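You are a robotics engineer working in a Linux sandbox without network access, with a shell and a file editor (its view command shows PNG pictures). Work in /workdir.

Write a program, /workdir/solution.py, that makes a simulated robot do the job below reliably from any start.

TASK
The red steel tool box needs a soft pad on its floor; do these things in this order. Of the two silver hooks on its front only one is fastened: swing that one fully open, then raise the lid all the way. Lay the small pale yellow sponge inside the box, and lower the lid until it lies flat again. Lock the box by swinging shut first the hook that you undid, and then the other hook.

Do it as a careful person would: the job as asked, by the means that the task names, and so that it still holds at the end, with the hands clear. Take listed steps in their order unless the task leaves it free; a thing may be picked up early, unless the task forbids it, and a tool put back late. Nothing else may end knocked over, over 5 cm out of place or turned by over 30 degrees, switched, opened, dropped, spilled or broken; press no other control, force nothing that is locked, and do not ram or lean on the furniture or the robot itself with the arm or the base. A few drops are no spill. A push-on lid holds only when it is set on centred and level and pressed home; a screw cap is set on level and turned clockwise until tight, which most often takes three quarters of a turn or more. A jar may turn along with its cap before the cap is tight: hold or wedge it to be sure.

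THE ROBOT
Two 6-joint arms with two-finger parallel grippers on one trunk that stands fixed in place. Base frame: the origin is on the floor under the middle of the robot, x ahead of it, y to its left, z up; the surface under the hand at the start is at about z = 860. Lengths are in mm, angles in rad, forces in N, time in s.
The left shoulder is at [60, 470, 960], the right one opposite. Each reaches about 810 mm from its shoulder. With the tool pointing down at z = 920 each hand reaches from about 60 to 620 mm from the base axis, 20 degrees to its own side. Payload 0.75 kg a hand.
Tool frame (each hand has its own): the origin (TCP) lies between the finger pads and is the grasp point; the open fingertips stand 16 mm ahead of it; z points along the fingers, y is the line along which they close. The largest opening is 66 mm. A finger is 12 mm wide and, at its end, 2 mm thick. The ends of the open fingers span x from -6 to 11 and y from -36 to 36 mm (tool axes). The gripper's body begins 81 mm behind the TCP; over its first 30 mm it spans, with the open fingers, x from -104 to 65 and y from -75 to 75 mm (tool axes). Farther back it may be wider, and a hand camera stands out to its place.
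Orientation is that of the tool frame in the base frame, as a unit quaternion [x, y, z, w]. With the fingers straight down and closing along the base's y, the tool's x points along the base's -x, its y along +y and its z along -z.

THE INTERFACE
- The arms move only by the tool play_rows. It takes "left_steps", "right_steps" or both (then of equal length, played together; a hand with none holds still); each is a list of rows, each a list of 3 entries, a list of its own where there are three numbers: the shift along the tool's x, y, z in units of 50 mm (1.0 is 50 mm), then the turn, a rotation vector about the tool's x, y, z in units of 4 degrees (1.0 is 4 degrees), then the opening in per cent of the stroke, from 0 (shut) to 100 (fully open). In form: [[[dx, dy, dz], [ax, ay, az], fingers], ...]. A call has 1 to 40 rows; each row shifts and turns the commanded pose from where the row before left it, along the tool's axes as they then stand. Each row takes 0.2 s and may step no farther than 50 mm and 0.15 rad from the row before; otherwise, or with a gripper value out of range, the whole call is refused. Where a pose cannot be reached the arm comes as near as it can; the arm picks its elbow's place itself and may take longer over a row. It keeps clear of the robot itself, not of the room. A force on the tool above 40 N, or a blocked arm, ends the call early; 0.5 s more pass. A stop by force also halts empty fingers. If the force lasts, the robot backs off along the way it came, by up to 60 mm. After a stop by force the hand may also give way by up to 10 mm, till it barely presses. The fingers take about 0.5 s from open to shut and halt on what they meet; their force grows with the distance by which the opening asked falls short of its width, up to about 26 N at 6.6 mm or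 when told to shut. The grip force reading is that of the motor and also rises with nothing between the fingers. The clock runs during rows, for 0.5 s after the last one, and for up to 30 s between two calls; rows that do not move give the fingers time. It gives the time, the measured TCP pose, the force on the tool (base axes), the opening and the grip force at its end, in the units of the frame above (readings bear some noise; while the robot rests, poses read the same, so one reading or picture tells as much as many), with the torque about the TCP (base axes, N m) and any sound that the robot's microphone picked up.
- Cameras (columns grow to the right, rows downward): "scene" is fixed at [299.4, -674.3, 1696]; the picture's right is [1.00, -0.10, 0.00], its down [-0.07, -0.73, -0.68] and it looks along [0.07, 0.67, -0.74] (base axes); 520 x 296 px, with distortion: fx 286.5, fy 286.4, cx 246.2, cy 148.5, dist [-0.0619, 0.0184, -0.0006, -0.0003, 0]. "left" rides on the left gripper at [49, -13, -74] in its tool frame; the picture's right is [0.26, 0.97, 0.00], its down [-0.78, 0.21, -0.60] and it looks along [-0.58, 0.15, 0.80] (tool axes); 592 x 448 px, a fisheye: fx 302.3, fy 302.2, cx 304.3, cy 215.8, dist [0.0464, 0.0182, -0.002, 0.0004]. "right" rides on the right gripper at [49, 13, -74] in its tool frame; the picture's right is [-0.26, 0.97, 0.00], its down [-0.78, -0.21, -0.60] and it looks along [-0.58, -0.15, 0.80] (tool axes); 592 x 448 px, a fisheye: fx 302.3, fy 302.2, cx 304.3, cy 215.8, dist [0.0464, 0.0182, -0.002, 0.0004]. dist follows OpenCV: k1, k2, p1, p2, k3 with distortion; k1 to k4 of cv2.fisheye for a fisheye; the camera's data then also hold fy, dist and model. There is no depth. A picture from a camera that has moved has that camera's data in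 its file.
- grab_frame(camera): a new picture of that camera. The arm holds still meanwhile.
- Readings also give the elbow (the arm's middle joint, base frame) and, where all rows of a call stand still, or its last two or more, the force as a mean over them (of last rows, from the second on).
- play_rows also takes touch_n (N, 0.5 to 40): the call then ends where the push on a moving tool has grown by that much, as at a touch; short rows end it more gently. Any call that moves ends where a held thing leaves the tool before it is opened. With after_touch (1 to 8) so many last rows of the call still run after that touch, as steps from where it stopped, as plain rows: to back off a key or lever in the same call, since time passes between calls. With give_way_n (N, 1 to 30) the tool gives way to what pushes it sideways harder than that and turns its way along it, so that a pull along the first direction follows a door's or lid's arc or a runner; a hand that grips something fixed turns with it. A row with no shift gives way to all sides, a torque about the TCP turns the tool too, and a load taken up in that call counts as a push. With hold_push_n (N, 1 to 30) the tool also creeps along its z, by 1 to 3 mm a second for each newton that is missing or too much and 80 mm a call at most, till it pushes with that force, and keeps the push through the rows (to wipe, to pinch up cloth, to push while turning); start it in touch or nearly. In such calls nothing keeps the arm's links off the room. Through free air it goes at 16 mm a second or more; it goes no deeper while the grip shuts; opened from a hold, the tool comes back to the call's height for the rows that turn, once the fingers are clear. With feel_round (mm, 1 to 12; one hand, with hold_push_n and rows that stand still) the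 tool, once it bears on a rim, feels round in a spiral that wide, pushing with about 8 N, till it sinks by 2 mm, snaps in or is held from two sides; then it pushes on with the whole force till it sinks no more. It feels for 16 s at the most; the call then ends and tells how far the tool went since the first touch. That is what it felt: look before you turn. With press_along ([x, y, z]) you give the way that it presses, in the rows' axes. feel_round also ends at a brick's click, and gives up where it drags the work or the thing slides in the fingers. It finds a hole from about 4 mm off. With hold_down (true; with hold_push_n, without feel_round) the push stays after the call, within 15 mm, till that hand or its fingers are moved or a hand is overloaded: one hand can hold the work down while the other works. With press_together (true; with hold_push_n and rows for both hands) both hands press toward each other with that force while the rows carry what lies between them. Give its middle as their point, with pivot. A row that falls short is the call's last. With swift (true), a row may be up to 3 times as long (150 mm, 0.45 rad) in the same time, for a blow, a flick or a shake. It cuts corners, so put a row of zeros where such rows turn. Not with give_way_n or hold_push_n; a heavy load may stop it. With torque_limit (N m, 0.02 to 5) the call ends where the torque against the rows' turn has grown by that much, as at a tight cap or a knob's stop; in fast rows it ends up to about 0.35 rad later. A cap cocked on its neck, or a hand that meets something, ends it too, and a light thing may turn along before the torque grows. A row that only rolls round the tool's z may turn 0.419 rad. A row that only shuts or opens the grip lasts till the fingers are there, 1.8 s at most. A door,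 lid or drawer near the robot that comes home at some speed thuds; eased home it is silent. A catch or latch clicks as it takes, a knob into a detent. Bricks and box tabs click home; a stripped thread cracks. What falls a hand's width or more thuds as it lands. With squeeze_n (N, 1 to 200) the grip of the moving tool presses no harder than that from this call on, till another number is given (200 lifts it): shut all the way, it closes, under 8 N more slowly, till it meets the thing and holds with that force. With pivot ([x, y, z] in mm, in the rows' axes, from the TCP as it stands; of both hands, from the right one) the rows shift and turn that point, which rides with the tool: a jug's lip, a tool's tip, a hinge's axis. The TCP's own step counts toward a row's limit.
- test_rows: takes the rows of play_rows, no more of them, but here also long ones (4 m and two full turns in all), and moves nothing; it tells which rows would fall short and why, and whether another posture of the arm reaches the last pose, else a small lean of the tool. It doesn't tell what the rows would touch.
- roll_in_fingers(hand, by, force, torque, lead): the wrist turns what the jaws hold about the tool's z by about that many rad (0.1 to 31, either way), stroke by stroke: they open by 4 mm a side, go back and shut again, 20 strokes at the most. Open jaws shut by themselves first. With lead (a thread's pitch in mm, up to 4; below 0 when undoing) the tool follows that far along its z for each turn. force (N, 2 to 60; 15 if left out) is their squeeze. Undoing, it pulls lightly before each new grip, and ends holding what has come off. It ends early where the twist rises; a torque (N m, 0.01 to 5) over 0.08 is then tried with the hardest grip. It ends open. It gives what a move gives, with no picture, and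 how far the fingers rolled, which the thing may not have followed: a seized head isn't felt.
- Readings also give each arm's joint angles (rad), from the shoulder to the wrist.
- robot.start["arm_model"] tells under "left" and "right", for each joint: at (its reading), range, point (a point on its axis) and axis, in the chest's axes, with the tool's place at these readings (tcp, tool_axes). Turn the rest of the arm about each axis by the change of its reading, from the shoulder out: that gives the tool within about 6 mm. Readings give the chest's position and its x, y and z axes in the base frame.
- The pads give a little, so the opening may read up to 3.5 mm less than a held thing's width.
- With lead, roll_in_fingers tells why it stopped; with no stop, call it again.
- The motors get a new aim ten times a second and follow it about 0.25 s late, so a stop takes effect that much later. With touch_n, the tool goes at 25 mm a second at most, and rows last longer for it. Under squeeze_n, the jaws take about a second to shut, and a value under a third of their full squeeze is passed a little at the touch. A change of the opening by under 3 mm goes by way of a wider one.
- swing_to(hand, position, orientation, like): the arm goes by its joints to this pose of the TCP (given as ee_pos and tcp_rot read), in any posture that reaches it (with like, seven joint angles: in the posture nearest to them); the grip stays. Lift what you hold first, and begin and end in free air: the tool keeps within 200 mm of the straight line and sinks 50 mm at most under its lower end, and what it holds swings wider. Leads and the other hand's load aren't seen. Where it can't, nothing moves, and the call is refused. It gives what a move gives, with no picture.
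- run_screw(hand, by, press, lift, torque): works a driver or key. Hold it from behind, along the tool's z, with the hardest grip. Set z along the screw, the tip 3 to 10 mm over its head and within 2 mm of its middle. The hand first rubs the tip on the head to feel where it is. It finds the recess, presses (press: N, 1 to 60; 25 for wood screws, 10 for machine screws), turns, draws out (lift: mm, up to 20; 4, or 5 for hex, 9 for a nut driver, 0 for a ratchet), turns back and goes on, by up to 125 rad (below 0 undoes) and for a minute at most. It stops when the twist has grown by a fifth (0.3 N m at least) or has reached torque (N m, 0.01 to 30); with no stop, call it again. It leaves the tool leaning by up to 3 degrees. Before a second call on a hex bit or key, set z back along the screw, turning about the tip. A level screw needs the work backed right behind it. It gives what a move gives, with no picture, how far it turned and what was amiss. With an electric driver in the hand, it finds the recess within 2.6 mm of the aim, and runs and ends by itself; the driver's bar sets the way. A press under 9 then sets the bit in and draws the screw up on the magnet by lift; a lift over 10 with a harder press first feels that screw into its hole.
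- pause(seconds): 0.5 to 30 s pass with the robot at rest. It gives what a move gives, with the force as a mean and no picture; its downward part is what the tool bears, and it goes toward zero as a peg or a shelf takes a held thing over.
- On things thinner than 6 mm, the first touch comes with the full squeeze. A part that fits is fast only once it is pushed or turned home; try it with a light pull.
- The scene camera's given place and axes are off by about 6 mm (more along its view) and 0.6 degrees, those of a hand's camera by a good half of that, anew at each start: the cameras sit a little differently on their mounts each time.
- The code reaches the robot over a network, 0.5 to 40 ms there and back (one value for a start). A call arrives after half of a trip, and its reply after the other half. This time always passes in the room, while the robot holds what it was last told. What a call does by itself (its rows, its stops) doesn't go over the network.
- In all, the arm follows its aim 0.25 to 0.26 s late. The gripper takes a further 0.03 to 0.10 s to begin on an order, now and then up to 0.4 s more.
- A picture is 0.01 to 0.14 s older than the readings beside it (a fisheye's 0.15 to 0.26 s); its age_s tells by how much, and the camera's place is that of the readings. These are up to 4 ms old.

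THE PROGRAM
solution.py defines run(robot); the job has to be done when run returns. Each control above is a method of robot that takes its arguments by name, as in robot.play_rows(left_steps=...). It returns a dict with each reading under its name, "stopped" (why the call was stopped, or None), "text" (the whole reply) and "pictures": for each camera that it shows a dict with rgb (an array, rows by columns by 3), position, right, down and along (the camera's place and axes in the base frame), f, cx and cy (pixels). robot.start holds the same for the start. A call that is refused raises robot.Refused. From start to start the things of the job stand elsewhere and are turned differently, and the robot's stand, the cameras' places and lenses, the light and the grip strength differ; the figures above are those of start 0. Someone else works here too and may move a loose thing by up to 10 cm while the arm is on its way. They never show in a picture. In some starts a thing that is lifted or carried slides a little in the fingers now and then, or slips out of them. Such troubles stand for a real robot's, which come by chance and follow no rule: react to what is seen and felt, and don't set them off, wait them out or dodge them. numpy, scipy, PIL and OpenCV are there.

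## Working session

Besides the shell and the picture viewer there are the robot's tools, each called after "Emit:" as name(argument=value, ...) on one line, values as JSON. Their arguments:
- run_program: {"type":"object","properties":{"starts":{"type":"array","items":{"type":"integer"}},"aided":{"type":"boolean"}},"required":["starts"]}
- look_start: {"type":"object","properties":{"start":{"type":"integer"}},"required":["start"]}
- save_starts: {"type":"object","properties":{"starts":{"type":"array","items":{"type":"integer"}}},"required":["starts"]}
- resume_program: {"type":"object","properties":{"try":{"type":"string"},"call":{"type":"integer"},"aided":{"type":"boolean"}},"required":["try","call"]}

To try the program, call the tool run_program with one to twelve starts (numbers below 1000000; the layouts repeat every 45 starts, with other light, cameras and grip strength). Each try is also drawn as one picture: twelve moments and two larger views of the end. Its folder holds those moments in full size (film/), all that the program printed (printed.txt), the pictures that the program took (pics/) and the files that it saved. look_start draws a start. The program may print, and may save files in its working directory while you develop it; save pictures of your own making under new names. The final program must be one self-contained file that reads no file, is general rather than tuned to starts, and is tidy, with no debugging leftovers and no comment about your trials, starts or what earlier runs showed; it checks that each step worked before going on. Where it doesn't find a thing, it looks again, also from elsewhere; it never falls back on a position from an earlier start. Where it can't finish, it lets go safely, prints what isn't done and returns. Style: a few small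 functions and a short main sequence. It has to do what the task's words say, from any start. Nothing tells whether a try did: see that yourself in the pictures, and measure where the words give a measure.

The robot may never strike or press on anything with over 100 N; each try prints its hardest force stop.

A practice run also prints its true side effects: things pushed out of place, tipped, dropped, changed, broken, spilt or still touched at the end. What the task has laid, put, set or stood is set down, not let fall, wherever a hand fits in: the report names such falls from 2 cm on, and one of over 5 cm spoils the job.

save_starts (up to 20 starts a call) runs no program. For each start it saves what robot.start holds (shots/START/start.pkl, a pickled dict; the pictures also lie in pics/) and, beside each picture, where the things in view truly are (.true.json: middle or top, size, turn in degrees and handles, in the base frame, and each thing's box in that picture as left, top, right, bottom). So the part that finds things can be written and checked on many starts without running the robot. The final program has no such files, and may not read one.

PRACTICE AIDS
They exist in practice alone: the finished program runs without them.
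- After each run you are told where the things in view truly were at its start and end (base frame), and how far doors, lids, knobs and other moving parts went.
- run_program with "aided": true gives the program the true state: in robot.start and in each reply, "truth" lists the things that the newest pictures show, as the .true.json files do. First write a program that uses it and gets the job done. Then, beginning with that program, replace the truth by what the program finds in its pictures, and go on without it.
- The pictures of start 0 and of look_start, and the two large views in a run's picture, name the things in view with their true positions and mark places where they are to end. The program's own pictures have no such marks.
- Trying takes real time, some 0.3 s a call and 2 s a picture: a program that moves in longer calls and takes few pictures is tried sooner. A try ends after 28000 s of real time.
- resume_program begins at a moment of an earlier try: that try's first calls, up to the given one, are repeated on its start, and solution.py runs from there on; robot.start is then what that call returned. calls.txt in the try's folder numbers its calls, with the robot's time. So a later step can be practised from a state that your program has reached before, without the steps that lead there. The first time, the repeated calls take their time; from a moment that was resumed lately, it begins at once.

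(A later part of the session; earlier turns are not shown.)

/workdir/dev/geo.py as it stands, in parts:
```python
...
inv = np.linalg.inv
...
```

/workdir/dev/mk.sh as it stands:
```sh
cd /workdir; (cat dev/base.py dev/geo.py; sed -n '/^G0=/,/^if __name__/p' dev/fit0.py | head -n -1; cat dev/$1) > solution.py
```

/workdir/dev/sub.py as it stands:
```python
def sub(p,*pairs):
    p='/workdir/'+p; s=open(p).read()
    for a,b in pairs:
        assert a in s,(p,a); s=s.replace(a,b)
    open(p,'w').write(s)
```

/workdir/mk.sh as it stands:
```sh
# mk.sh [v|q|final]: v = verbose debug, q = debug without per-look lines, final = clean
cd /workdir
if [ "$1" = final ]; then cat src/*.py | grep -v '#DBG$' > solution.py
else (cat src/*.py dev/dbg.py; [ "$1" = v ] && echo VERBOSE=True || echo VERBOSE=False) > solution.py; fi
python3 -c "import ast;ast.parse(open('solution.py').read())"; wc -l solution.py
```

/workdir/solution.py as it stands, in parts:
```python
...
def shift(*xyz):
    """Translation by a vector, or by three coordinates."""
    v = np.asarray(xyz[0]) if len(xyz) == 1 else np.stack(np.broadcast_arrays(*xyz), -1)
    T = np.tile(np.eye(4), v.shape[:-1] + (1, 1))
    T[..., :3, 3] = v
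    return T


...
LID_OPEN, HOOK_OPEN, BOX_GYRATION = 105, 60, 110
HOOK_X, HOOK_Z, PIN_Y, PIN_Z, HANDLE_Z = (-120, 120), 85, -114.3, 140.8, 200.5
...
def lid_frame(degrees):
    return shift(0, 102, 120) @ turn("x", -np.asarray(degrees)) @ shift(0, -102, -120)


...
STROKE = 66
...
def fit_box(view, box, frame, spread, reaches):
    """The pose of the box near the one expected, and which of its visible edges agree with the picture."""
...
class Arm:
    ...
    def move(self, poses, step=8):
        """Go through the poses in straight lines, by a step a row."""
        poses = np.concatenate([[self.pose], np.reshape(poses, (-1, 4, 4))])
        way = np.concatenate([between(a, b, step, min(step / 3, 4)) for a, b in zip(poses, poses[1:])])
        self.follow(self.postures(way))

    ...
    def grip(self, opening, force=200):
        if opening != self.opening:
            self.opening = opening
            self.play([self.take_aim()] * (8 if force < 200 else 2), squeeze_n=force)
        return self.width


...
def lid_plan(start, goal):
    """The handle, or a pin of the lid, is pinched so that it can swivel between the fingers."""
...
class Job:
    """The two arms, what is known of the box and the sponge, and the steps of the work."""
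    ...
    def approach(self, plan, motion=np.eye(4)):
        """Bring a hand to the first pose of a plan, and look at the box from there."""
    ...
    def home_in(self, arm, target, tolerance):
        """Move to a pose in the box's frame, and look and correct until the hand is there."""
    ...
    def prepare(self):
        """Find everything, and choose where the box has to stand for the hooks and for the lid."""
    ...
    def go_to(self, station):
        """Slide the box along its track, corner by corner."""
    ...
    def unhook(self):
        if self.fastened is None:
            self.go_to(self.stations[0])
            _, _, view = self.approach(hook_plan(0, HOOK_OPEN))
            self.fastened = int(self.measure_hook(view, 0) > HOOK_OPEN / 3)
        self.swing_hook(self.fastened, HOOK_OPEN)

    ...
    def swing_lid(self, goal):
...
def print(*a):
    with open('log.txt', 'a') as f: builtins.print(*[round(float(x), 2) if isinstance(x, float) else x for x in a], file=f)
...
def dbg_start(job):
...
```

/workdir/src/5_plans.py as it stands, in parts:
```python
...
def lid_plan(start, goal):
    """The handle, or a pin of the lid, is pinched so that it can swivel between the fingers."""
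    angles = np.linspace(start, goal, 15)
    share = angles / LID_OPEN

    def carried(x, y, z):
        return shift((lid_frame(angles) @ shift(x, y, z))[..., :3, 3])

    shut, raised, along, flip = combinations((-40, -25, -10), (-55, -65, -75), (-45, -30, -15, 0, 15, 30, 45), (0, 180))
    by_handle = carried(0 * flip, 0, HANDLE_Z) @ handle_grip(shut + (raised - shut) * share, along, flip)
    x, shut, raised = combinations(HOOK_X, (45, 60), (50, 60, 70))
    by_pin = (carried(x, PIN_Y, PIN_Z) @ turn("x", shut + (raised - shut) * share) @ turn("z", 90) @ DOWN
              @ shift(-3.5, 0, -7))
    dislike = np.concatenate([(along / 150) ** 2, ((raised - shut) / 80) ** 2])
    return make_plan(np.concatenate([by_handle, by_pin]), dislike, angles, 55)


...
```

View /tmp/a.png

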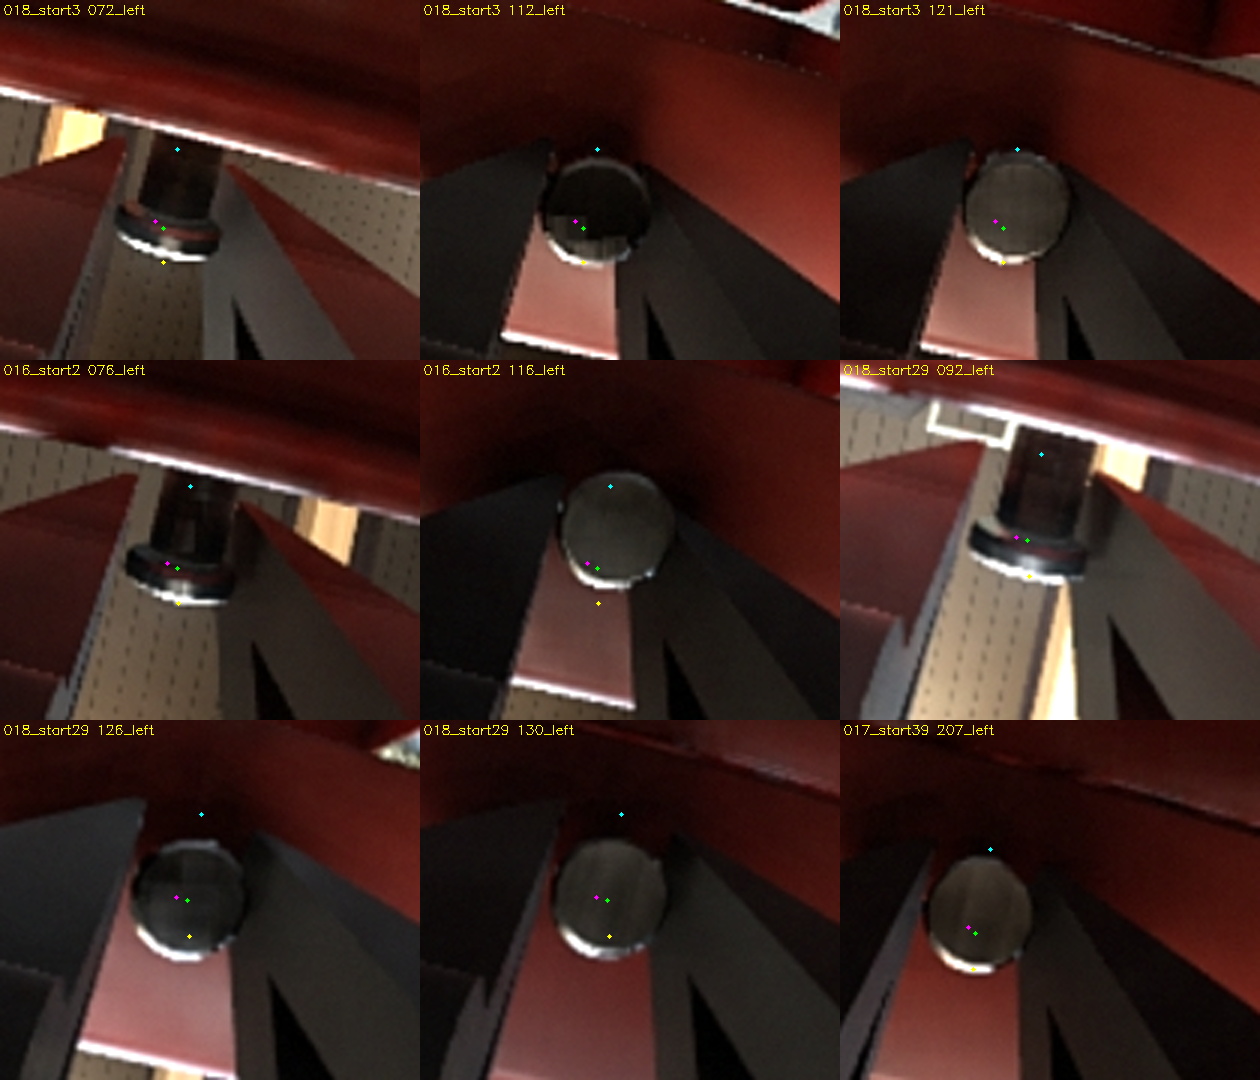

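```bash
cd /workdir; cat > dev/e_pad.py <<'E'
def pin_in_tool(job, arm, pinx):
    view = arm.view()
    seen, agree = fit_box(view, job.box, arm.pose, np.repeat([3, 0.3], 3), (10, 5, 3, 3))
    p = (inv(arm.pose) @ seen @ lid_frame(job.box.lid) @ shift(pinx, PIN_Y, PIN_Z))[:3, 3]
    q = (inv(arm.pose) @ job.box.pose @ lid_frame(job.box.lid) @ shift(pinx, PIN_Y, PIN_Z))[:3, 3]
    return p.round(1), q.round(1), f'{agree.sum()}/{len(agree)}'
def grid(job, goal, pts):
    arm, path, _ = job.approach(lid_plan(job.box.lid, goal))
    pinx = np.sign(path[1, 0, 3]) * 120
    arm.grip(26)
    job.home_in(arm, path[1] @ shift(0, 0, -28), 1.5)
    for x, z in pts:
        T = job.box.pose @ path[1] @ shift(3.5 - x, 0, 7 - z)
        arm.move(T @ shift(0, 0, -15), 5)
        arm.move(T, 3)
        a = pin_in_tool(job, arm, pinx)
        w = arm.grip(0)
        q = (inv(arm.pose) @ job.box.pose @ lid_frame(job.box.lid) @ shift(pinx, PIN_Y, PIN_Z))[:3, 3]
        print('PAD', job.box.lid, (x, z), *a, 'after', q.round(1), 'w', w, job.robot.last[arm.name + '_ft_force'])
        arm.grip(26)
    arm.move(job.box.pose @ path[0]); arm.grip(STROKE)
def run(robot):
    job = Job(robot); dbg_start(job)
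    job.prepare(); job.unhook(); job.go_to(job.stations[1])
    grid(job, LID_OPEN, [(x, 10) for x in (-9, -7, -5, -3, 0, 3, 5, 7, 9, 11)] + [(0, z) for z in (18, 16, 14, 12, 8, 6, 4)])
    job.swing_lid(LID_OPEN)
    grid(job, 0, [(3, z) for z in (14, 10, 7, 4, 2, 0, -2, -5, -8)] + [(x, 5) for x in (1, 5, 7, 9, 11)])
E
bash mk.sh q; cat dev/e_pad.py >> solution.py
```

```text
1152 solution.py
```

Emit:
run_program(starts=[3], aided=true)

```text
start 3: the program ran to its end; ended at 412 s after 240 calls; force stops 0; side effects: toolbox was pushed out of place; picture: runs/019_start3/film.png
truly, at the start (base frame, mm): left tool box latch middle [366.0, 172.0, 974.0], turned to 0.0 degrees (shut 0.0, open 60.0); tool box lid middle [502.0, 93.0, 1017.0], turned to -0.0 degrees (shut 0.0, open 105.0); waxing sponge middle [400.0, -220.0, 874.0]; tool box middle [504.0, 94.0, 922.0], turned -73.0 degrees; right tool box latch middle [441.0, -80.0, 955.0], turned to 60.0 degrees (shut 0.0, open 60.0); drill direction switch middle [559.0, -479.0, 1024.0], slid to 5.0 (shut -5.0, open 5.0); cordless drill middle [564.0, -479.0, 998.0], turned 82.0 degrees; drill trigger middle [567.0, -457.0, 1015.0], slid to -0.0 (shut 0.0, open 8.0); drill chuck middle [578.0, -381.0, 1058.0], turned to 0.0 degrees (shut 0.0, open 360.0); drill battery middle [564.0, -474.0, 884.0], turned 82.0 degrees; drill battery release latch middle [572.0, -418.0, 886.0], turned to -0.0 degrees (shut 0.0, open 14.0); wooden vee block middle [565.0, 480.0, 876.0], turned -86.0 degrees; steel bench block middle [580.0, 620.0, 870.0], turned -97.0 degrees; ball-peen hammer middle [582.0, -748.0, 873.0], turned 86.0 degrees
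truly, at the end (base frame, mm): left tool box latch middle [232.0, 157.0, 955.0], turned to 60.0 degrees (shut 0.0, open 60.0); tool box lid middle [519.0, 145.0, 1070.0], turned to 105.0 degrees (shut 0.0, open 105.0); waxing sponge middle [400.0, -220.0, 874.0]; tool box middle [363.0, 99.0, 922.0], turned -74.0 degrees; right tool box latch middle [300.0, -74.0, 955.0], turned to 60.0 degrees (shut 0.0, open 60.0)
truly, parts that move: left tool box latch turns from 0 (shut) to 60 (open) degrees: 0 at the start, 0 to 60 on the way, 60 at the end; tool box lid turns from 0 (shut) to 105 (open) degrees: -0 at the start, -0 to 105 on the way, 105 at the end; right tool box latch turns from 0 (shut) to 60 (open) degrees: 60 at the start, 60 to 60 on the way, 60 at the end; drill direction switch slides from -5 (shut) to 5 (open) mm: 5 at the start, 5 to 5 on the way, 5 at the end; drill trigger slides from 0 (shut) to 8 (open) mm: -0 at the start, -0 to -0 on the way, -0 at the end; drill chuck turns from 0 (shut) to 360 (open) degrees: 0 at the start, 0 to 0 on the way, 0 at the end; drill battery release latch turns from 0 (shut) to 14 (open) degrees: -0 at the start, -0 to -0 on the way, -0 at the end
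```

```bash
cd /workdir; grep -E 'PAD|STOP|pinch' runs/019_start3/log.txt | cut -c1-140
```

```text
pinch 9.7 [ 0.9 -0.9 -0.2]
PAD 0 (-9, 10) [-8.7  0.3 10.5] [-8.3  0.8 10.6] 74/86 after [-8.4  0.8 10.5] w 0.0 [-3.1, -11.8, -2.0]
PAD 0 (-7, 10) [-7.8  0.1 10.2] [-7.4  0.5 10.5] 70/85 after [-7.7  0.7 10.4] w 0.0 [-2.2, 1.1, 3.4]
PAD 0 (-5, 10) [-4.1  1.4 11.2] [-3.4  1.6 10.8] 71/86 after [-3.4  0.8 10.5] w 11.0 [-2.2, -6.8, 0.1]
PAD 0 (-3, 10) [-2.9  1.6 11.2] [-2.2  2.1 10.7] 70/86 after [-2.1  1.6 10.5] w 11.5 [-3.1, -11.3, -0.2]
PAD 0 (0, 10) [-0.3 -0.7 10.4] [ 0.2  0.5 10.4] 72/86 after [ 0.2  0.8 10.3] w 11.9 [-0.9, -7.4, 0.4]
PAD 0 (3, 10) [ 2.1  0.3 10.3] [ 2.6  0.9 10. ] 72/85 after [2.7 0.9 9.9] w 11.7 [-3.3, -11.8, -0.3]
PAD 0 (5, 10) [ 3.6  0.7 10.2] [4.4 1.2 9.8] 69/85 after [4.4 0.9 9.7] w 11.7 [-2.9, -9.9, -0.3]
PAD 0 (7, 10) [ 7.   0.4 10.4] [ 7.5  1.3 10.1] 77/87 after [ 7.5  1.1 10. ] w 11.2 [-1.8, -6.9, 0.0]
PAD 0 (9, 10) [ 8.1  0.5 10.9] [ 8.7  1.2 10.5] 70/84 after [ 8.8  1.2 10.3] w 11.3 [-1.9, -2.7, 2.1]
PAD 0 (11, 10) [10.9  0.4 10.7] [11.7  1.1 10.4] 70/80 after [11.8  1.  10.3] w 10.8 [-2.0, -5.7, -0.6]
PAD 0 (0, 18) [-1.   0.1 18.6] [-0.3  0.8 18.4] 74/87 after [ 0.   0.9 18.4] w 0.1 [-3.0, -11.8, -2.0]
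PAD 0 (0, 16) [-0.8  0.5 17.7] [ 0.   0.9 17. ] 78/87 after [ 0.9  0.9 16.9] w 0.0 [-2.1, -9.3, -1.3]
PAD 0 (0, 14) [-1.1  0.4 16.3] [ 0.8  0.9 13.6] 73/86 after [ 1.   0.9 13.5] w 11.6 [-3.9, -7.6, 0.8]
PAD 0 (0, 12) [-1.   0.4 15.3] [ 0.9  0.7 13. ] 73/86 after [ 0.9  0.7 12.9] w 11.6 [-3.0, -11.1, -0.4]
PAD 0 (0, 8) [-1.8  0.8 10.8] [0.  1.3 8.4] 71/85 after [0.1 1.1 8.3] w 11.5 [-3.7, -10.0, 0.4]
PAD 0 (0, 6) [-2.2  1.2  9.6] [-0.2  1.9  7.3] 71/85 after [-0.1  1.4  7.2] w 11.3 [-1.6, -8.3, -0.6]
PAD 0 (0, 4) [-1.3 -0.   7.2] [0.5 0.9 4.9] 69/85 after [0.5 1.  4.7] w 11.5 [-3.9, -12.7, 0.3]
pinch 11.5 [ 0.9 -0.5  0.5]
PAD 105 (3, 14) [ 0.1  2.8 13.3] [-0.   3.  13.1] 39/42 after [ 0.5  2.  12.3] w 11.6 [-5.6, 4.4, 0.0]
PAD 105 (3, 10) [-0.3  2.4  9.8] [-0.6  3.8  8.1] 36/40 after [-1.   3.   6.8] w 11.7 [-2.1, 0.3, 5.4]
PAD 105 (3, 7) [-0.8  0.5  8.7] [0.2 2.7 6.5] 34/39 after [-0.2  2.8  6. ] w 11.7 [-5.9, 4.1, -0.6]
PAD 105 (3, 4) [-1.7  0.5  4.5] [-0.7  2.5  2.6] 29/33 after [-0.7  2.8  1.7] w 9.7 [-7.2, 6.8, 0.4]
PAD 105 (3, 2) [-1.5  1.   2.5] [-0.3  2.9  0.8] 27/32 after [-0.7  2.7  0.4] w 8.9 [-6.6, 3.3, -0.2]
PAD 105 (3, 0) [-1.5 -0.1  0.3] [-0.2  1.9 -1.7] 24/30 after [-0.2  2.5 -1.9] w 8.5 [-3.0, 0.7, 4.0]
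PAD 105 (3, -2) [-0.9  0.7 -1.8] [ 0.4  2.5 -3.7] 24/29 after [ 0.6  2.9 -5. ] w 8.0 [1.6, -2.9, 7.2]
PAD 105 (3, -5) [-0.4  0.1 -4.4] [ 1.2  2.2 -6.5] 21/27 after [ 1.2  2.6 -6.9] w 7.4 [-7.8, 6.7, 0.9]
PAD 105 (3, -8) [ 0.3 -1.4 -7.3] [ 1.6  0.6 -9.5] 19/25 after [ 1.5  1.8 -9.3] w 5.9 [-6.6, 4.9, 0.9]
PAD 105 (1, 5) [-2.7 -0.5  4.8] [-1.7  1.   3.6] 31/34 after [-1.6  1.7  3.5] w 10.9 [-8.5, 5.9, 1.0]
PAD 105 (5, 5) [1.4 1.1 5.4] [2.2 2.6 3.9] 31/36 after [1.8 2.3 3.3] w 10.6 [-4.4, 1.0, 1.4]
PAD 105 (7, 5) [2.1 1.2 5.2] [3.2 3.1 3.3] 30/35 after [3.  2.7 2.6] w 10.2 [-1.9, -0.3, 4.3]
PAD 105 (9, 5) [3.7 0.6 4.8] [4.8 2.9 2.5] 31/36 after [4.8 2.8 2.2] w 10.0 [-6.7, 5.8, -0.5]
PAD 105 (11, 5) [5.9 0.6 4.3] [7.1 2.8 2.1] 31/37 after [7.3 2.8 1.2] w 9.3 [-1.8, 0.9, 2.0]
```

```bash
cd /workdir; python3 - <<'E'
exec(open('dev/sub.py').read())
sub('src/5_plans.py',("              @ shift(-3.5, 0, -7))","              @ shift(-2, 0, -10.5))"))
E
bash mk.sh v
```

```text
1152 solution.py
```

Emit:
run_program(starts=[92,93,50,51,52,53,57,59])

```text
start 92: the program ran to its end; ended at 393 s after 160 calls; force stops 0; side effects: none; picture: runs/020_start92/film.png
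truly, at the start (base frame, mm): left tool box latch middle [352.0, 220.0, 974.0], turned to 0.0 degrees (shut 0.0, open 60.0); tool box lid middle [466.0, 111.0, 1017.0], turned to -0.0 degrees (shut 0.0, open 105.0); waxing sponge middle [350.0, -170.0, 874.0]; tool box middle [468.0, 111.0, 922.0], turned -87.0 degrees; right tool box latch middle [367.0, -42.0, 955.0], turned to 60.0 degrees (shut 0.0, open 60.0); drill direction switch middle [509.0, -429.0, 1024.0], slid to 5.0 (shut -5.0, open 5.0); cordless drill middle [514.0, -429.0, 998.0], turned 82.0 degrees; drill trigger middle [517.0, -407.0, 1015.0], slid to -0.0 (shut 0.0, open 8.0); drill chuck middle [528.0, -331.0, 1058.0], turned to 0.0 degrees (shut 0.0, open 360.0); drill battery middle [514.0, -424.0, 884.0], turned 82.0 degrees; wooden vee block middle [515.0, 530.0, 876.0], turned -86.0 degrees; ball-peen hammer middle [532.0, -698.0, 873.0], turned 86.0 degrees; steel bench block middle [530.0, 670.0, 870.0], turned -97.0 degrees
truly, at the end (base frame, mm): left tool box latch middle [350.0, 214.0, 974.0], turned to 0.1 degrees (shut 0.0, open 60.0); tool box lid middle [463.0, 105.0, 1017.0], turned to -0.0 degrees (shut 0.0, open 105.0); tool box middle [466.0, 105.0, 922.0], turned -87.0 degrees; right tool box latch middle [363.0, -25.0, 974.0], turned to 0.0 degrees (shut 0.0, open 60.0); drill chuck middle [528.0, -331.0, 1058.0], turned to 0.0 degrees (shut 0.0, open 360.0); drill direction switch middle [509.0, -429.0, 1024.0], slid to 5.0 (shut -5.0, open 5.0); drill trigger middle [517.0, -407.0, 1015.0], slid to -0.0 (shut 0.0, open 8.0); cordless drill middle [514.0, -429.0, 998.0], turned 82.0 degrees
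truly, parts that move: left tool box latch turns from 0 (shut) to 60 (open) degrees: 0 at the start, 0 to 60 on the way, 0.1 at the end; tool box lid turns from 0 (shut) to 105 (open) degrees: -0 at the start, -0 to 105 on the way, -0 at the end; right tool box latch turns from 0 (shut) to 60 (open) degrees: 60 at the start, -0 to 60 on the way, 0 at the end; drill direction switch slides from -5 (shut) to 5 (open) mm: 5 at the start, 5 to 5 on the way, 5 at the end; drill trigger slides from 0 (shut) to 8 (open) mm: -0 at the start, -0 to -0 on the way, -0 at the end; drill chuck turns from 0 (shut) to 360 (open) degrees: 0 at the start, 0 to 0 on the way, 0 at the end; drill battery release latch turns from 0 (shut) to 14 (open) degrees: -0 at the start, -0 to -0 on the way, -0 at the end

start 93: the program ran to its end; ended at 427 s after 165 calls; force stops 0; side effects: none; picture: runs/020_start93/film.png
truly, at the start (base frame, mm): left tool box latch middle [366.0, 172.0, 974.0], turned to 0.0 degrees (shut 0.0, open 60.0); tool box lid middle [502.0, 93.0, 1017.0], turned to -0.0 degrees (shut 0.0, open 105.0); waxing sponge middle [400.0, -220.0, 874.0]; tool box middle [504.0, 94.0, 922.0], turned -73.0 degrees; right tool box latch middle [441.0, -80.0, 955.0], turned to 60.0 degrees (shut 0.0, open 60.0); drill direction switch middle [559.0, -479.0, 1024.0], slid to 5.0 (shut -5.0, open 5.0); cordless drill middle [564.0, -479.0, 998.0], turned 82.0 degrees; drill trigger middle [567.0, -457.0, 1015.0], slid to -0.0 (shut 0.0, open 8.0); drill chuck middle [578.0, -381.0, 1058.0], turned to 0.0 degrees (shut 0.0, open 360.0); drill battery middle [564.0, -474.0, 884.0], turned 82.0 degrees; drill battery release latch middle [572.0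, -418.0, 886.0], turned to -0.0 degrees (shut 0.0, open 14.0); wooden vee block middle [565.0, 480.0, 876.0], turned -86.0 degrees; steel bench block middle [580.0, 620.0, 870.0], turned -97.0 degrees; ball-peen hammer middle [582.0, -748.0, 873.0], turned 86.0 degrees
truly, at the end (base frame, mm): left tool box latch middle [360.0, 159.0, 974.0], turned to 0.1 degrees (shut 0.0, open 60.0); tool box lid middle [498.0, 85.0, 1017.0], turned to -0.0 degrees (shut 0.0, open 105.0); tool box middle [500.0, 86.0, 922.0], turned -71.0 degrees; right tool box latch middle [437.0, -68.0, 974.0], turned to 0.0 degrees (shut 0.0, open 60.0)
truly, parts that move: left tool box latch turns from 0 (shut) to 60 (open) degrees: 0 at the start, 0 to 60 on the way, 0.1 at the end; tool box lid turns from 0 (shut) to 105 (open) degrees: -0 at the start, -0 to 105 on the way, -0 at the end; right tool box latch turns from 0 (shut) to 60 (open) degrees: 60 at the start, -0 to 60 on the way, 0 at the end; drill direction switch slides from -5 (shut) to 5 (open) mm: 5 at the start, 5 to 5 on the way, 5 at the end; drill trigger slides from 0 (shut) to 8 (open) mm: -0 at the start, -0 to -0 on the way, -0 at the end; drill chuck turns from 0 (shut) to 360 (open) degrees: 0 at the start, 0 to 0 on the way, 0 at the end; drill battery release latch turns from 0 (shut) to 14 (open) degrees: -0 at the start, -0 to -0 on the way, -0 at the end

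start 50: the program ran to its end; ended at 402 s after 156 calls; force stops 0; side effects: none; picture: runs/020_start50/film.png
truly, at the start (base frame, mm): left tool box latch middle [373.0, 222.0, 974.0], turned to 0.0 degrees (shut 0.0, open 60.0); tool box lid middle [477.0, 104.0, 1017.0], turned to -0.0 degrees (shut 0.0, open 105.0); waxing sponge middle [350.0, -170.0, 874.0]; tool box middle [479.0, 104.0, 922.0], turned -92.0 degrees; right tool box latch middle [365.0, -40.0, 955.0], turned to 60.0 degrees (shut 0.0, open 60.0); drill direction switch middle [509.0, -429.0, 1024.0], slid to 5.0 (shut -5.0, open 5.0); cordless drill middle [514.0, -429.0, 998.0], turned 82.0 degrees; drill trigger middle [517.0, -407.0, 1015.0], slid to -0.0 (shut 0.0, open 8.0); drill chuck middle [528.0, -331.0, 1058.0], turned to 0.0 degrees (shut 0.0, open 360.0); drill battery middle [514.0, -424.0, 884.0], turned 82.0 degrees; drill battery release latch middle [522.0, -368.0, 886.0], turned to -0.0 degrees (shut 0.0, open 14.0); ball-peen hammer middle [532.0, -698.0, 873.0], turned 86.0 degrees
truly, at the end (base frame, mm): tool box lid middle [472.0, 98.0, 1017.0], turned to -0.0 degrees (shut 0.0, open 105.0); tool box middle [474.0, 98.0, 922.0], turned -91.0 degrees; right tool box latch middle [361.0, -25.0, 974.0], turned to 0.0 degrees (shut 0.0, open 60.0); drill chuck middle [528.0, -331.0, 1058.0], turned to 0.0 degrees (shut 0.0, open 360.0); drill direction switch middle [509.0, -429.0, 1024.0], slid to 5.0 (shut -5.0, open 5.0); drill trigger middle [517.0, -407.0, 1015.0], slid to -0.0 (shut 0.0, open 8.0); cordless drill middle [514.0, -429.0, 998.0], turned 82.0 degrees
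truly, parts that move: left tool box latch turns from 0 (shut) to 60 (open) degrees: 0 at the start, 0 to 60 on the way, 0.1 at the end; tool box lid turns from 0 (shut) to 105 (open) degrees: -0 at the start, -0 to 105 on the way, -0 at the end; right tool box latch turns from 0 (shut) to 60 (open) degrees: 60 at the start, -0 to 60 on the way, 0 at the end; drill direction switch slides from -5 (shut) to 5 (open) mm: 5 at the start, 5 to 5 on the way, 5 at the end; drill trigger slides from 0 (shut) to 8 (open) mm: -0 at the start, -0 to -0 on the way, -0 at the end; drill chuck turns from 0 (shut) to 360 (open) degrees: 0 at the start, 0 to 0 on the way, 0 at the end; drill battery release latch turns from 0 (shut) to 14 (open) degrees: -0 at the start, -0 to -0 on the way, -0 at the end

start 51: the program ran to its end; ended at 430 s after 184 calls; force stops 0; side effects: none; picture: runs/020_start51/film.png
truly, at the start (base frame, mm): left tool box latch middle [370.0, 239.0, 974.0], turned to 0.0 degrees (shut 0.0, open 60.0); tool box lid middle [484.0, 130.0, 1017.0], turned to -0.0 degrees (shut 0.0, open 105.0); waxing sponge middle [350.0, -120.0, 874.0]; tool box middle [486.0, 130.0, 922.0], turned -87.0 degrees; right tool box latch middle [385.0, -24.0, 955.0], turned to 60.0 degrees (shut 0.0, open 60.0); drill direction switch middle [509.0, -379.0, 1024.0], slid to 5.0 (shut -5.0, open 5.0); cordless drill middle [514.0, -379.0, 998.0], turned 82.0 degrees; drill chuck middle [528.0, -281.0, 1058.0], turned to 0.0 degrees (shut 0.0, open 360.0); drill battery middle [514.0, -374.0, 884.0], turned 82.0 degrees; ball-peen hammer middle [532.0, -648.0, 873.0], turned 86.0 degrees; drill battery release latch middle [522.0, -318.0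, 886.0], turned to -0.0 degrees (shut 0.0, open 14.0)
truly, at the end (base frame, mm): left tool box latch middle [373.0, 241.0, 974.0], turned to 0.1 degrees (shut 0.0, open 60.0); tool box lid middle [486.0, 132.0, 1017.0], turned to -0.0 degrees (shut 0.0, open 105.0); tool box middle [489.0, 132.0, 922.0], turned -87.0 degrees; right tool box latch middle [387.0, 1.0, 974.0], turned to 0.0 degrees (shut 0.0, open 60.0); drill direction switch middle [509.0, -379.0, 1024.0], slid to 5.0 (shut -5.0, open 5.0); drill chuck middle [528.0, -281.0, 1058.0], turned to 0.0 degrees (shut 0.0, open 360.0); cordless drill middle [514.0, -379.0, 998.0], turned 82.0 degrees; drill trigger middle [517.0, -357.0, 1015.0], slid to -0.0 (shut 0.0, open 8.0)
truly, parts that move: left tool box latch turns from 0 (shut) to 60 (open) degrees: 0 at the start, 0 to 60 on the way, 0.1 at the end; tool box lid turns from 0 (shut) to 105 (open) degrees: -0 at the start, -0 to 105 on the way, -0 at the end; right tool box latch turns from 0 (shut) to 60 (open) degrees: 60 at the start, -0 to 60 on the way, 0 at the end; drill direction switch slides from -5 (shut) to 5 (open) mm: 5 at the start, 5 to 5 on the way, 5 at the end; drill chuck turns from 0 (shut) to 360 (open) degrees: 0 at the start, 0 to 0 on the way, 0 at the end; drill battery release latch turns from 0 (shut) to 14 (open) degrees: -0 at the start, -0 to -0 on the way, -0 at the end; drill trigger slides from 0 (shut) to 8 (open) mm: -0 at the start, -0 to -0 on the way, -0 at the end

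start 52: the program ran to its end; ended at 524 s after 211 calls; force stops 0; side effects: none; picture: runs/020_start52/film.png
truly, at the start (base frame, mm): left tool box latch middle [596.0, -152.0, 974.0], turned to 0.0 degrees (shut 0.0, open 60.0); tool box lid middle [473.0, -53.0, 1017.0], turned to -0.0 degrees (shut 0.0, open 105.0); waxing sponge middle [350.0, -370.0, 874.0]; tool box middle [471.0, -53.0, 922.0], turned 98.0 degrees; right tool box latch middle [559.0, 108.0, 955.0], turned to 60.0 degrees (shut 0.0, open 60.0); drill chuck middle [528.0, -531.0, 1058.0], turned to 0.0 degrees (shut 0.0, open 360.0); drill trigger middle [517.0, -607.0, 1015.0], slid to -0.0 (shut 0.0, open 8.0); drill direction switch middle [509.0, -629.0, 1024.0], slid to 5.0 (shut -5.0, open 5.0); cordless drill middle [514.0, -629.0, 998.0], turned 82.0 degrees; drill battery release latch middle [522.0, -568.0, 886.0], turned to -0.0 degrees (shut 0.0, open 14.0); steel bench block middle [530.0, 470.0, 870.0], turned -97.0 degrees; drill battery middle [514.0, -624.0, 884.0], turned 82.0 degrees; wooden vee block middle [515.0, 330.0, 876.0], turned -86.0 degrees; centre punch middle [595.0, -485.0, 865.0], turned -102.0 degrees
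truly, at the end (base frame, mm): left tool box latch middle [590.0, -144.0, 974.0], turned to 0.1 degrees (shut 0.0, open 60.0); tool box lid middle [468.0, -45.0, 1017.0], turned to -0.0 degrees (shut 0.0, open 105.0); tool box middle [466.0, -45.0, 922.0], turned 98.0 degrees; right tool box latch middle [558.0, 94.0, 974.0], turned to 0.0 degrees (shut 0.0, open 60.0); drill chuck middle [528.0, -531.0, 1058.0], turned to 0.0 degrees (shut 0.0, open 360.0)
truly, parts that move: left tool box latch turns from 0 (shut) to 60 (open) degrees: 0 at the start, 0 to 60 on the way, 0.1 at the end; tool box lid turns from 0 (shut) to 105 (open) degrees: -0 at the start, -0 to 105 on the way, -0 at the end; right tool box latch turns from 0 (shut) to 60 (open) degrees: 60 at the start, -0 to 60 on the way, 0 at the end; drill chuck turns from 0 (shut) to 360 (open) degrees: 0 at the start, 0 to 0 on the way, 0 at the end; drill trigger slides from 0 (shut) to 8 (open) mm: -0 at the start, -0 to -0 on the way, -0 at the end; drill direction switch slides from -5 (shut) to 5 (open) mm: 5 at the start, 5 to 5 on the way, 5 at the end; drill battery release latch turns from 0 (shut) to 14 (open) degrees: -0 at the start, -0 to -0 on the way, -0 at the end; broom head bristles turns from 0 (shut) to 28 (open) degrees: 0.1 at the start, 0.1 to 0.1 on the way, 0.1 at the end

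start 53: the program ran to its end; ended at 398 s after 163 calls; force stops 0; side effects: none; picture: runs/020_start53/film.png
truly, at the start (base frame, mm): left tool box latch middle [362.0, 242.0, 974.0], turned to 0.0 degrees (shut 0.0, open 60.0); tool box lid middle [466.0, 124.0, 1017.0], turned to -0.0 degrees (shut 0.0, open 105.0); waxing sponge middle [350.0, -170.0, 874.0]; tool box middle [468.0, 124.0, 922.0], turned -92.0 degrees; right tool box latch middle [354.0, -20.0, 955.0], turned to 60.0 degrees (shut 0.0, open 60.0); drill direction switch middle [509.0, -429.0, 1024.0], slid to 5.0 (shut -5.0, open 5.0); cordless drill middle [514.0, -429.0, 998.0], turned 82.0 degrees; drill trigger middle [517.0, -407.0, 1015.0], slid to -0.0 (shut 0.0, open 8.0); drill chuck middle [528.0, -331.0, 1058.0], turned to 0.0 degrees (shut 0.0, open 360.0); drill battery middle [514.0, -424.0, 884.0], turned 82.0 degrees; drill battery release latch middle [522.0, -368.0, 886.0], turned to -0.0 degrees (shut 0.0, open 14.0); ball-peen hammer middle [532.0, -698.0, 873.0], turned 86.0 degrees
truly, at the end (base frame, mm): left tool box latch middle [356.0, 237.0, 974.0], turned to 0.1 degrees (shut 0.0, open 60.0); tool box lid middle [461.0, 120.0, 1017.0], turned to -0.0 degrees (shut 0.0, open 105.0); tool box middle [463.0, 120.0, 922.0], turned -91.0 degrees; right tool box latch middle [350.0, -3.0, 974.0], turned to 0.0 degrees (shut 0.0, open 60.0); drill chuck middle [528.0, -331.0, 1058.0], turned to 0.0 degrees (shut 0.0, open 360.0); drill direction switch middle [509.0, -429.0, 1024.0], slid to 5.0 (shut -5.0, open 5.0); drill trigger middle [517.0, -407.0, 1015.0], slid to -0.0 (shut 0.0, open 8.0); cordless drill middle [514.0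, -429.0, 998.0], turned 82.0 degrees
truly, parts that move: left tool box latch turns from 0 (shut) to 60 (open) degrees: 0 at the start, 0 to 60 on the way, 0.1 at the end; tool box lid turns from 0 (shut) to 105 (open) degrees: -0 at the start, -0 to 105 on the way, -0 at the end; right tool box latch turns from 0 (shut) to 60 (open) degrees: 60 at the start, -0 to 60 on the way, 0 at the end; drill direction switch slides from -5 (shut) to 5 (open) mm: 5 at the start, 5 to 5 on the way, 5 at the end; drill trigger slides from 0 (shut) to 8 (open) mm: -0 at the start, -0 to -0 on the way, -0 at the end; drill chuck turns from 0 (shut) to 360 (open) degrees: 0 at the start, 0 to 0 on the way, 0 at the end; drill battery release latch turns from 0 (shut) to 14 (open) degrees: -0 at the start, -0 to -0 on the way, -0 at the end

start 57: the program ran to its end; ended at 370 s after 151 calls; force stops 0; side effects: none; picture: runs/020_start57/film.png
truly, at the start (base frame, mm): left tool box latch middle [346.0, 12.0, 974.0], turned to 0.0 degrees (shut 0.0, open 60.0); tool box lid middle [470.0, -86.0, 1017.0], turned to -0.0 degrees (shut 0.0, open 105.0); waxing sponge middle [350.0, -370.0, 874.0]; tool box middle [472.0, -86.0, 922.0], turned -81.0 degrees; right tool box latch middle [386.0, -248.0, 955.0], turned to 60.0 degrees (shut 0.0, open 60.0); steel bench block middle [530.0, 470.0, 870.0], turned -97.0 degrees; wooden vee block middle [515.0, 330.0, 876.0], turned -86.0 degrees; drill chuck middle [527.0, -531.0, 1058.0], turned to 0.0 degrees (shut 0.0, open 360.0)
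truly, at the end (base frame, mm): left tool box latch middle [340.0, 14.0, 974.0], turned to 0.1 degrees (shut 0.0, open 60.0); tool box lid middle [464.0, -84.0, 1017.0], turned to -0.0 degrees (shut 0.0, open 105.0); tool box middle [466.0, -83.0, 922.0], turned -81.0 degrees; right tool box latch middle [377.0, -224.0, 974.0], turned to 0.0 degrees (shut 0.0, open 60.0); drill chuck middle [527.0, -531.0, 1058.0], turned to 0.0 degrees (shut 0.0, open 360.0)
truly, parts that move: left tool box latch turns from 0 (shut) to 60 (open) degrees: 0 at the start, 0 to 60 on the way, 0.1 at the end; tool box lid turns from 0 (shut) to 105 (open) degrees: -0 at the start, -0 to 105 on the way, -0 at the end; right tool box latch turns from 0 (shut) to 60 (open) degrees: 60 at the start, -0 to 60 on the way, 0 at the end; drill chuck turns from 0 (shut) to 360 (open) degrees: 0 at the start, 0 to 0 on the way, 0 at the end; drill battery release latch turns from 0 (shut) to 14 (open) degrees: -0 at the start, -0 to -0 on the way, -0 at the end; drill trigger slides from 0 (shut) to 8 (open) mm: -0 at the start, -0 to -0 on the way, -0 at the end; drill direction switch slides from -5 (shut) to 5 (open) mm: 5 at the start, 5 to 5 on the way, 5 at the end

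start 59: the program ran to its end; ended at 457 s after 188 calls; force stops 0; side effects: none; picture: runs/020_start59/film.png
truly, at the start (base frame, mm): left tool box latch middle [342.0, 178.0, 974.0], turned to 0.0 degrees (shut 0.0, open 60.0); tool box lid middle [467.0, 82.0, 1017.0], turned to -0.0 degrees (shut 0.0, open 105.0); waxing sponge middle [350.0, -170.0, 874.0]; tool box middle [469.0, 82.0, 922.0], turned -81.0 degrees; right tool box latch middle [385.0, -81.0, 955.0], turned to 60.0 degrees (shut 0.0, open 60.0); drill direction switch middle [509.0, -429.0, 1024.0], slid to 5.0 (shut -5.0, open 5.0); cordless drill middle [514.0, -429.0, 998.0], turned 82.0 degrees; drill trigger middle [517.0, -407.0, 1015.0], slid to -0.0 (shut 0.0, open 8.0); drill chuck middle [528.0, -331.0, 1058.0], turned to 0.0 degrees (shut 0.0, open 360.0); drill battery middle [514.0, -424.0, 884.0], turned 82.0 degrees; drill battery release latch middle [522.0, -368.0, 886.0], turned to -0.0 degrees (shut 0.0, open 14.0); ball-peen hammer middle [532.0, -698.0, 873.0], turned 86.0 degrees
truly, at the end (base frame, mm): left tool box latch middle [342.0, 176.0, 974.0], turned to 0.1 degrees (shut 0.0, open 60.0); tool box lid middle [469.0, 83.0, 1017.0], turned to -0.0 degrees (shut 0.0, open 105.0); tool box middle [472.0, 84.0, 922.0], turned -79.0 degrees; right tool box latch middle [388.0, -60.0, 974.0], turned to 0.0 degrees (shut 0.0, open 60.0); drill chuck middle [528.0, -331.0, 1058.0], turned to 0.0 degrees (shut 0.0, open 360.0); drill direction switch middle [509.0, -429.0, 1024.0], slid to 5.0 (shut -5.0, open 5.0); drill trigger middle [517.0, -407.0, 1015.0], slid to -0.0 (shut 0.0, open 8.0); cordless drill middle [514.0, -429.0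, 998.0], turned 82.0 degrees
truly, parts that move: left tool box latch turns from 0 (shut) to 60 (open) degrees: 0 at the start, 0 to 60 on the way, 0.1 at the end; tool box lid turns from 0 (shut) to 105 (open) degrees: -0 at the start, -0 to 105 on the way, -0 at the end; right tool box latch turns from 0 (shut) to 60 (open) degrees: 60 at the start, -0 to 60 on the way, 0 at the end; drill direction switch slides from -5 (shut) to 5 (open) mm: 5 at the start, 5 to 5 on the way, 5 at the end; drill trigger slides from 0 (shut) to 8 (open) mm: -0 at the start, -0 to -0 on the way, -0 at the end; drill chuck turns from 0 (shut) to 360 (open) degrees: 0 at the start, 0 to 0 on the way, 0 at the end; drill battery release latch turns from 0 (shut) to 14 (open) degrees: -0 at the start, -0 to -0 on the way, -0 at the end
```

```bash
cd /workdir; python3 dev/sm.py 020; for d in runs/020*; do echo $d $(grep -E '^pinch 1[01]|^carried 1[01]|^width|^laid' $d/log.txt | cut -d'[' -f1 | tr -d 'a-z' | tr '\n' ' '); done
```

```text
## 020_start50
   findboxandspon track [0.16, 2.0, 2.0]
   laysponginbox sponge 0.73 [array([ 358., -178.,   99.])]
   drawhandsback Done.
## 020_start51
   findboxandspon track [0.73, 2.0, 2.0]
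   laysponginbox plan -1 0.8 550.0 [-
   drawhandsback Done.
## 020_start52
   findboxandspon track [0.28, 2.75, 2.25]
   shuthookthatwa pinch 9.5 [ 4.4 -0.2 -0.8]
   putboxback scene23 383/396 [ 9.   4.2 -0.3]
   drawhandsback Done.
## 020_start53
   findboxandspon track [0.22, 2.0, 2.0]
   laysponginbox sponge 0.73 [array([ 332., -158.,  108.])]
   drawhandsback Done.
## 020_start57
   findboxandspon sponge 0.38 [array([489., 346.,  92.])]
   findboxandspon sponge 0.47 [array([498., 342.,   7.])]
   findboxandspon track [0.02, 2.0, 2.0]
   openfastehook scene2 100/340 [0.9 0.4 1.1]
   openfastehook scene3 100/340 [-0.1  0.6  0.2]
   openfastehook scene4 100/309 [ 0.1 -0.9 -0.3]
   openfastehook scene5 103/339 [-0.2  0.4  0.1]
   raiselid scene6 102/316 [ 0.1 -0.2 -0.1]
   lowerlid scene9 108/316 [-2.3  1.7  0.5]
   shuthookthatwa scene10 108/316 [-0.1  0.1  0. ]
   shuthookthatwa sweep -3.3 -3.5 3.5 -0.6 -0.8 1.5 1.0 -0.5 -0.8 1.3
   drawhandsback Done.
## 020_start59
   findboxandspon track [0.29, 2.0, 2.0]
   drawhandsback Done.
## 020_start92
   findboxandspon track [0.18, 2.0, 2.0]
   drawhandsback Done.
## 020_start93
   findboxandspon track [0.56, 2.0, 2.0]
   laysponginbox sponge 0.65 [array([ 413., -215.,  114.])]
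   laysponginbox hover [-13.   7.  13.]
   laysponginbox Setback, trying to lay the sponge in the box: the fingers missed the sponge
   laysponginbox survey 0.98 105 [362.3  88.9 -73. ] 0.71
   drawhandsback Done.
runs/020_start50 11.7 11.7 11.7 35.6 3525 11.4 11.4 11.4
runs/020_start51 11.3 11.3 11.3 32.8 3775 11.5 11.5 11.5
runs/020_start52 38.3 3750
runs/020_start53 11.8 11.8 11.8 42.2 4000 11.8 11.8 11.8
runs/020_start57 11.8 11.8 11.8 33.4 3650 11.8 11.8 11.8
runs/020_start59 11.7 11.7 11.7 37.8 3475 11.9 11.9 11.9
runs/020_start92 11.5 11.5 11.5 38.6 3875 11.5 11.5 11.5
runs/020_start93 11.9 11.9 11.9 61.7 39.7 3725 11.7 11.7 11.7
```

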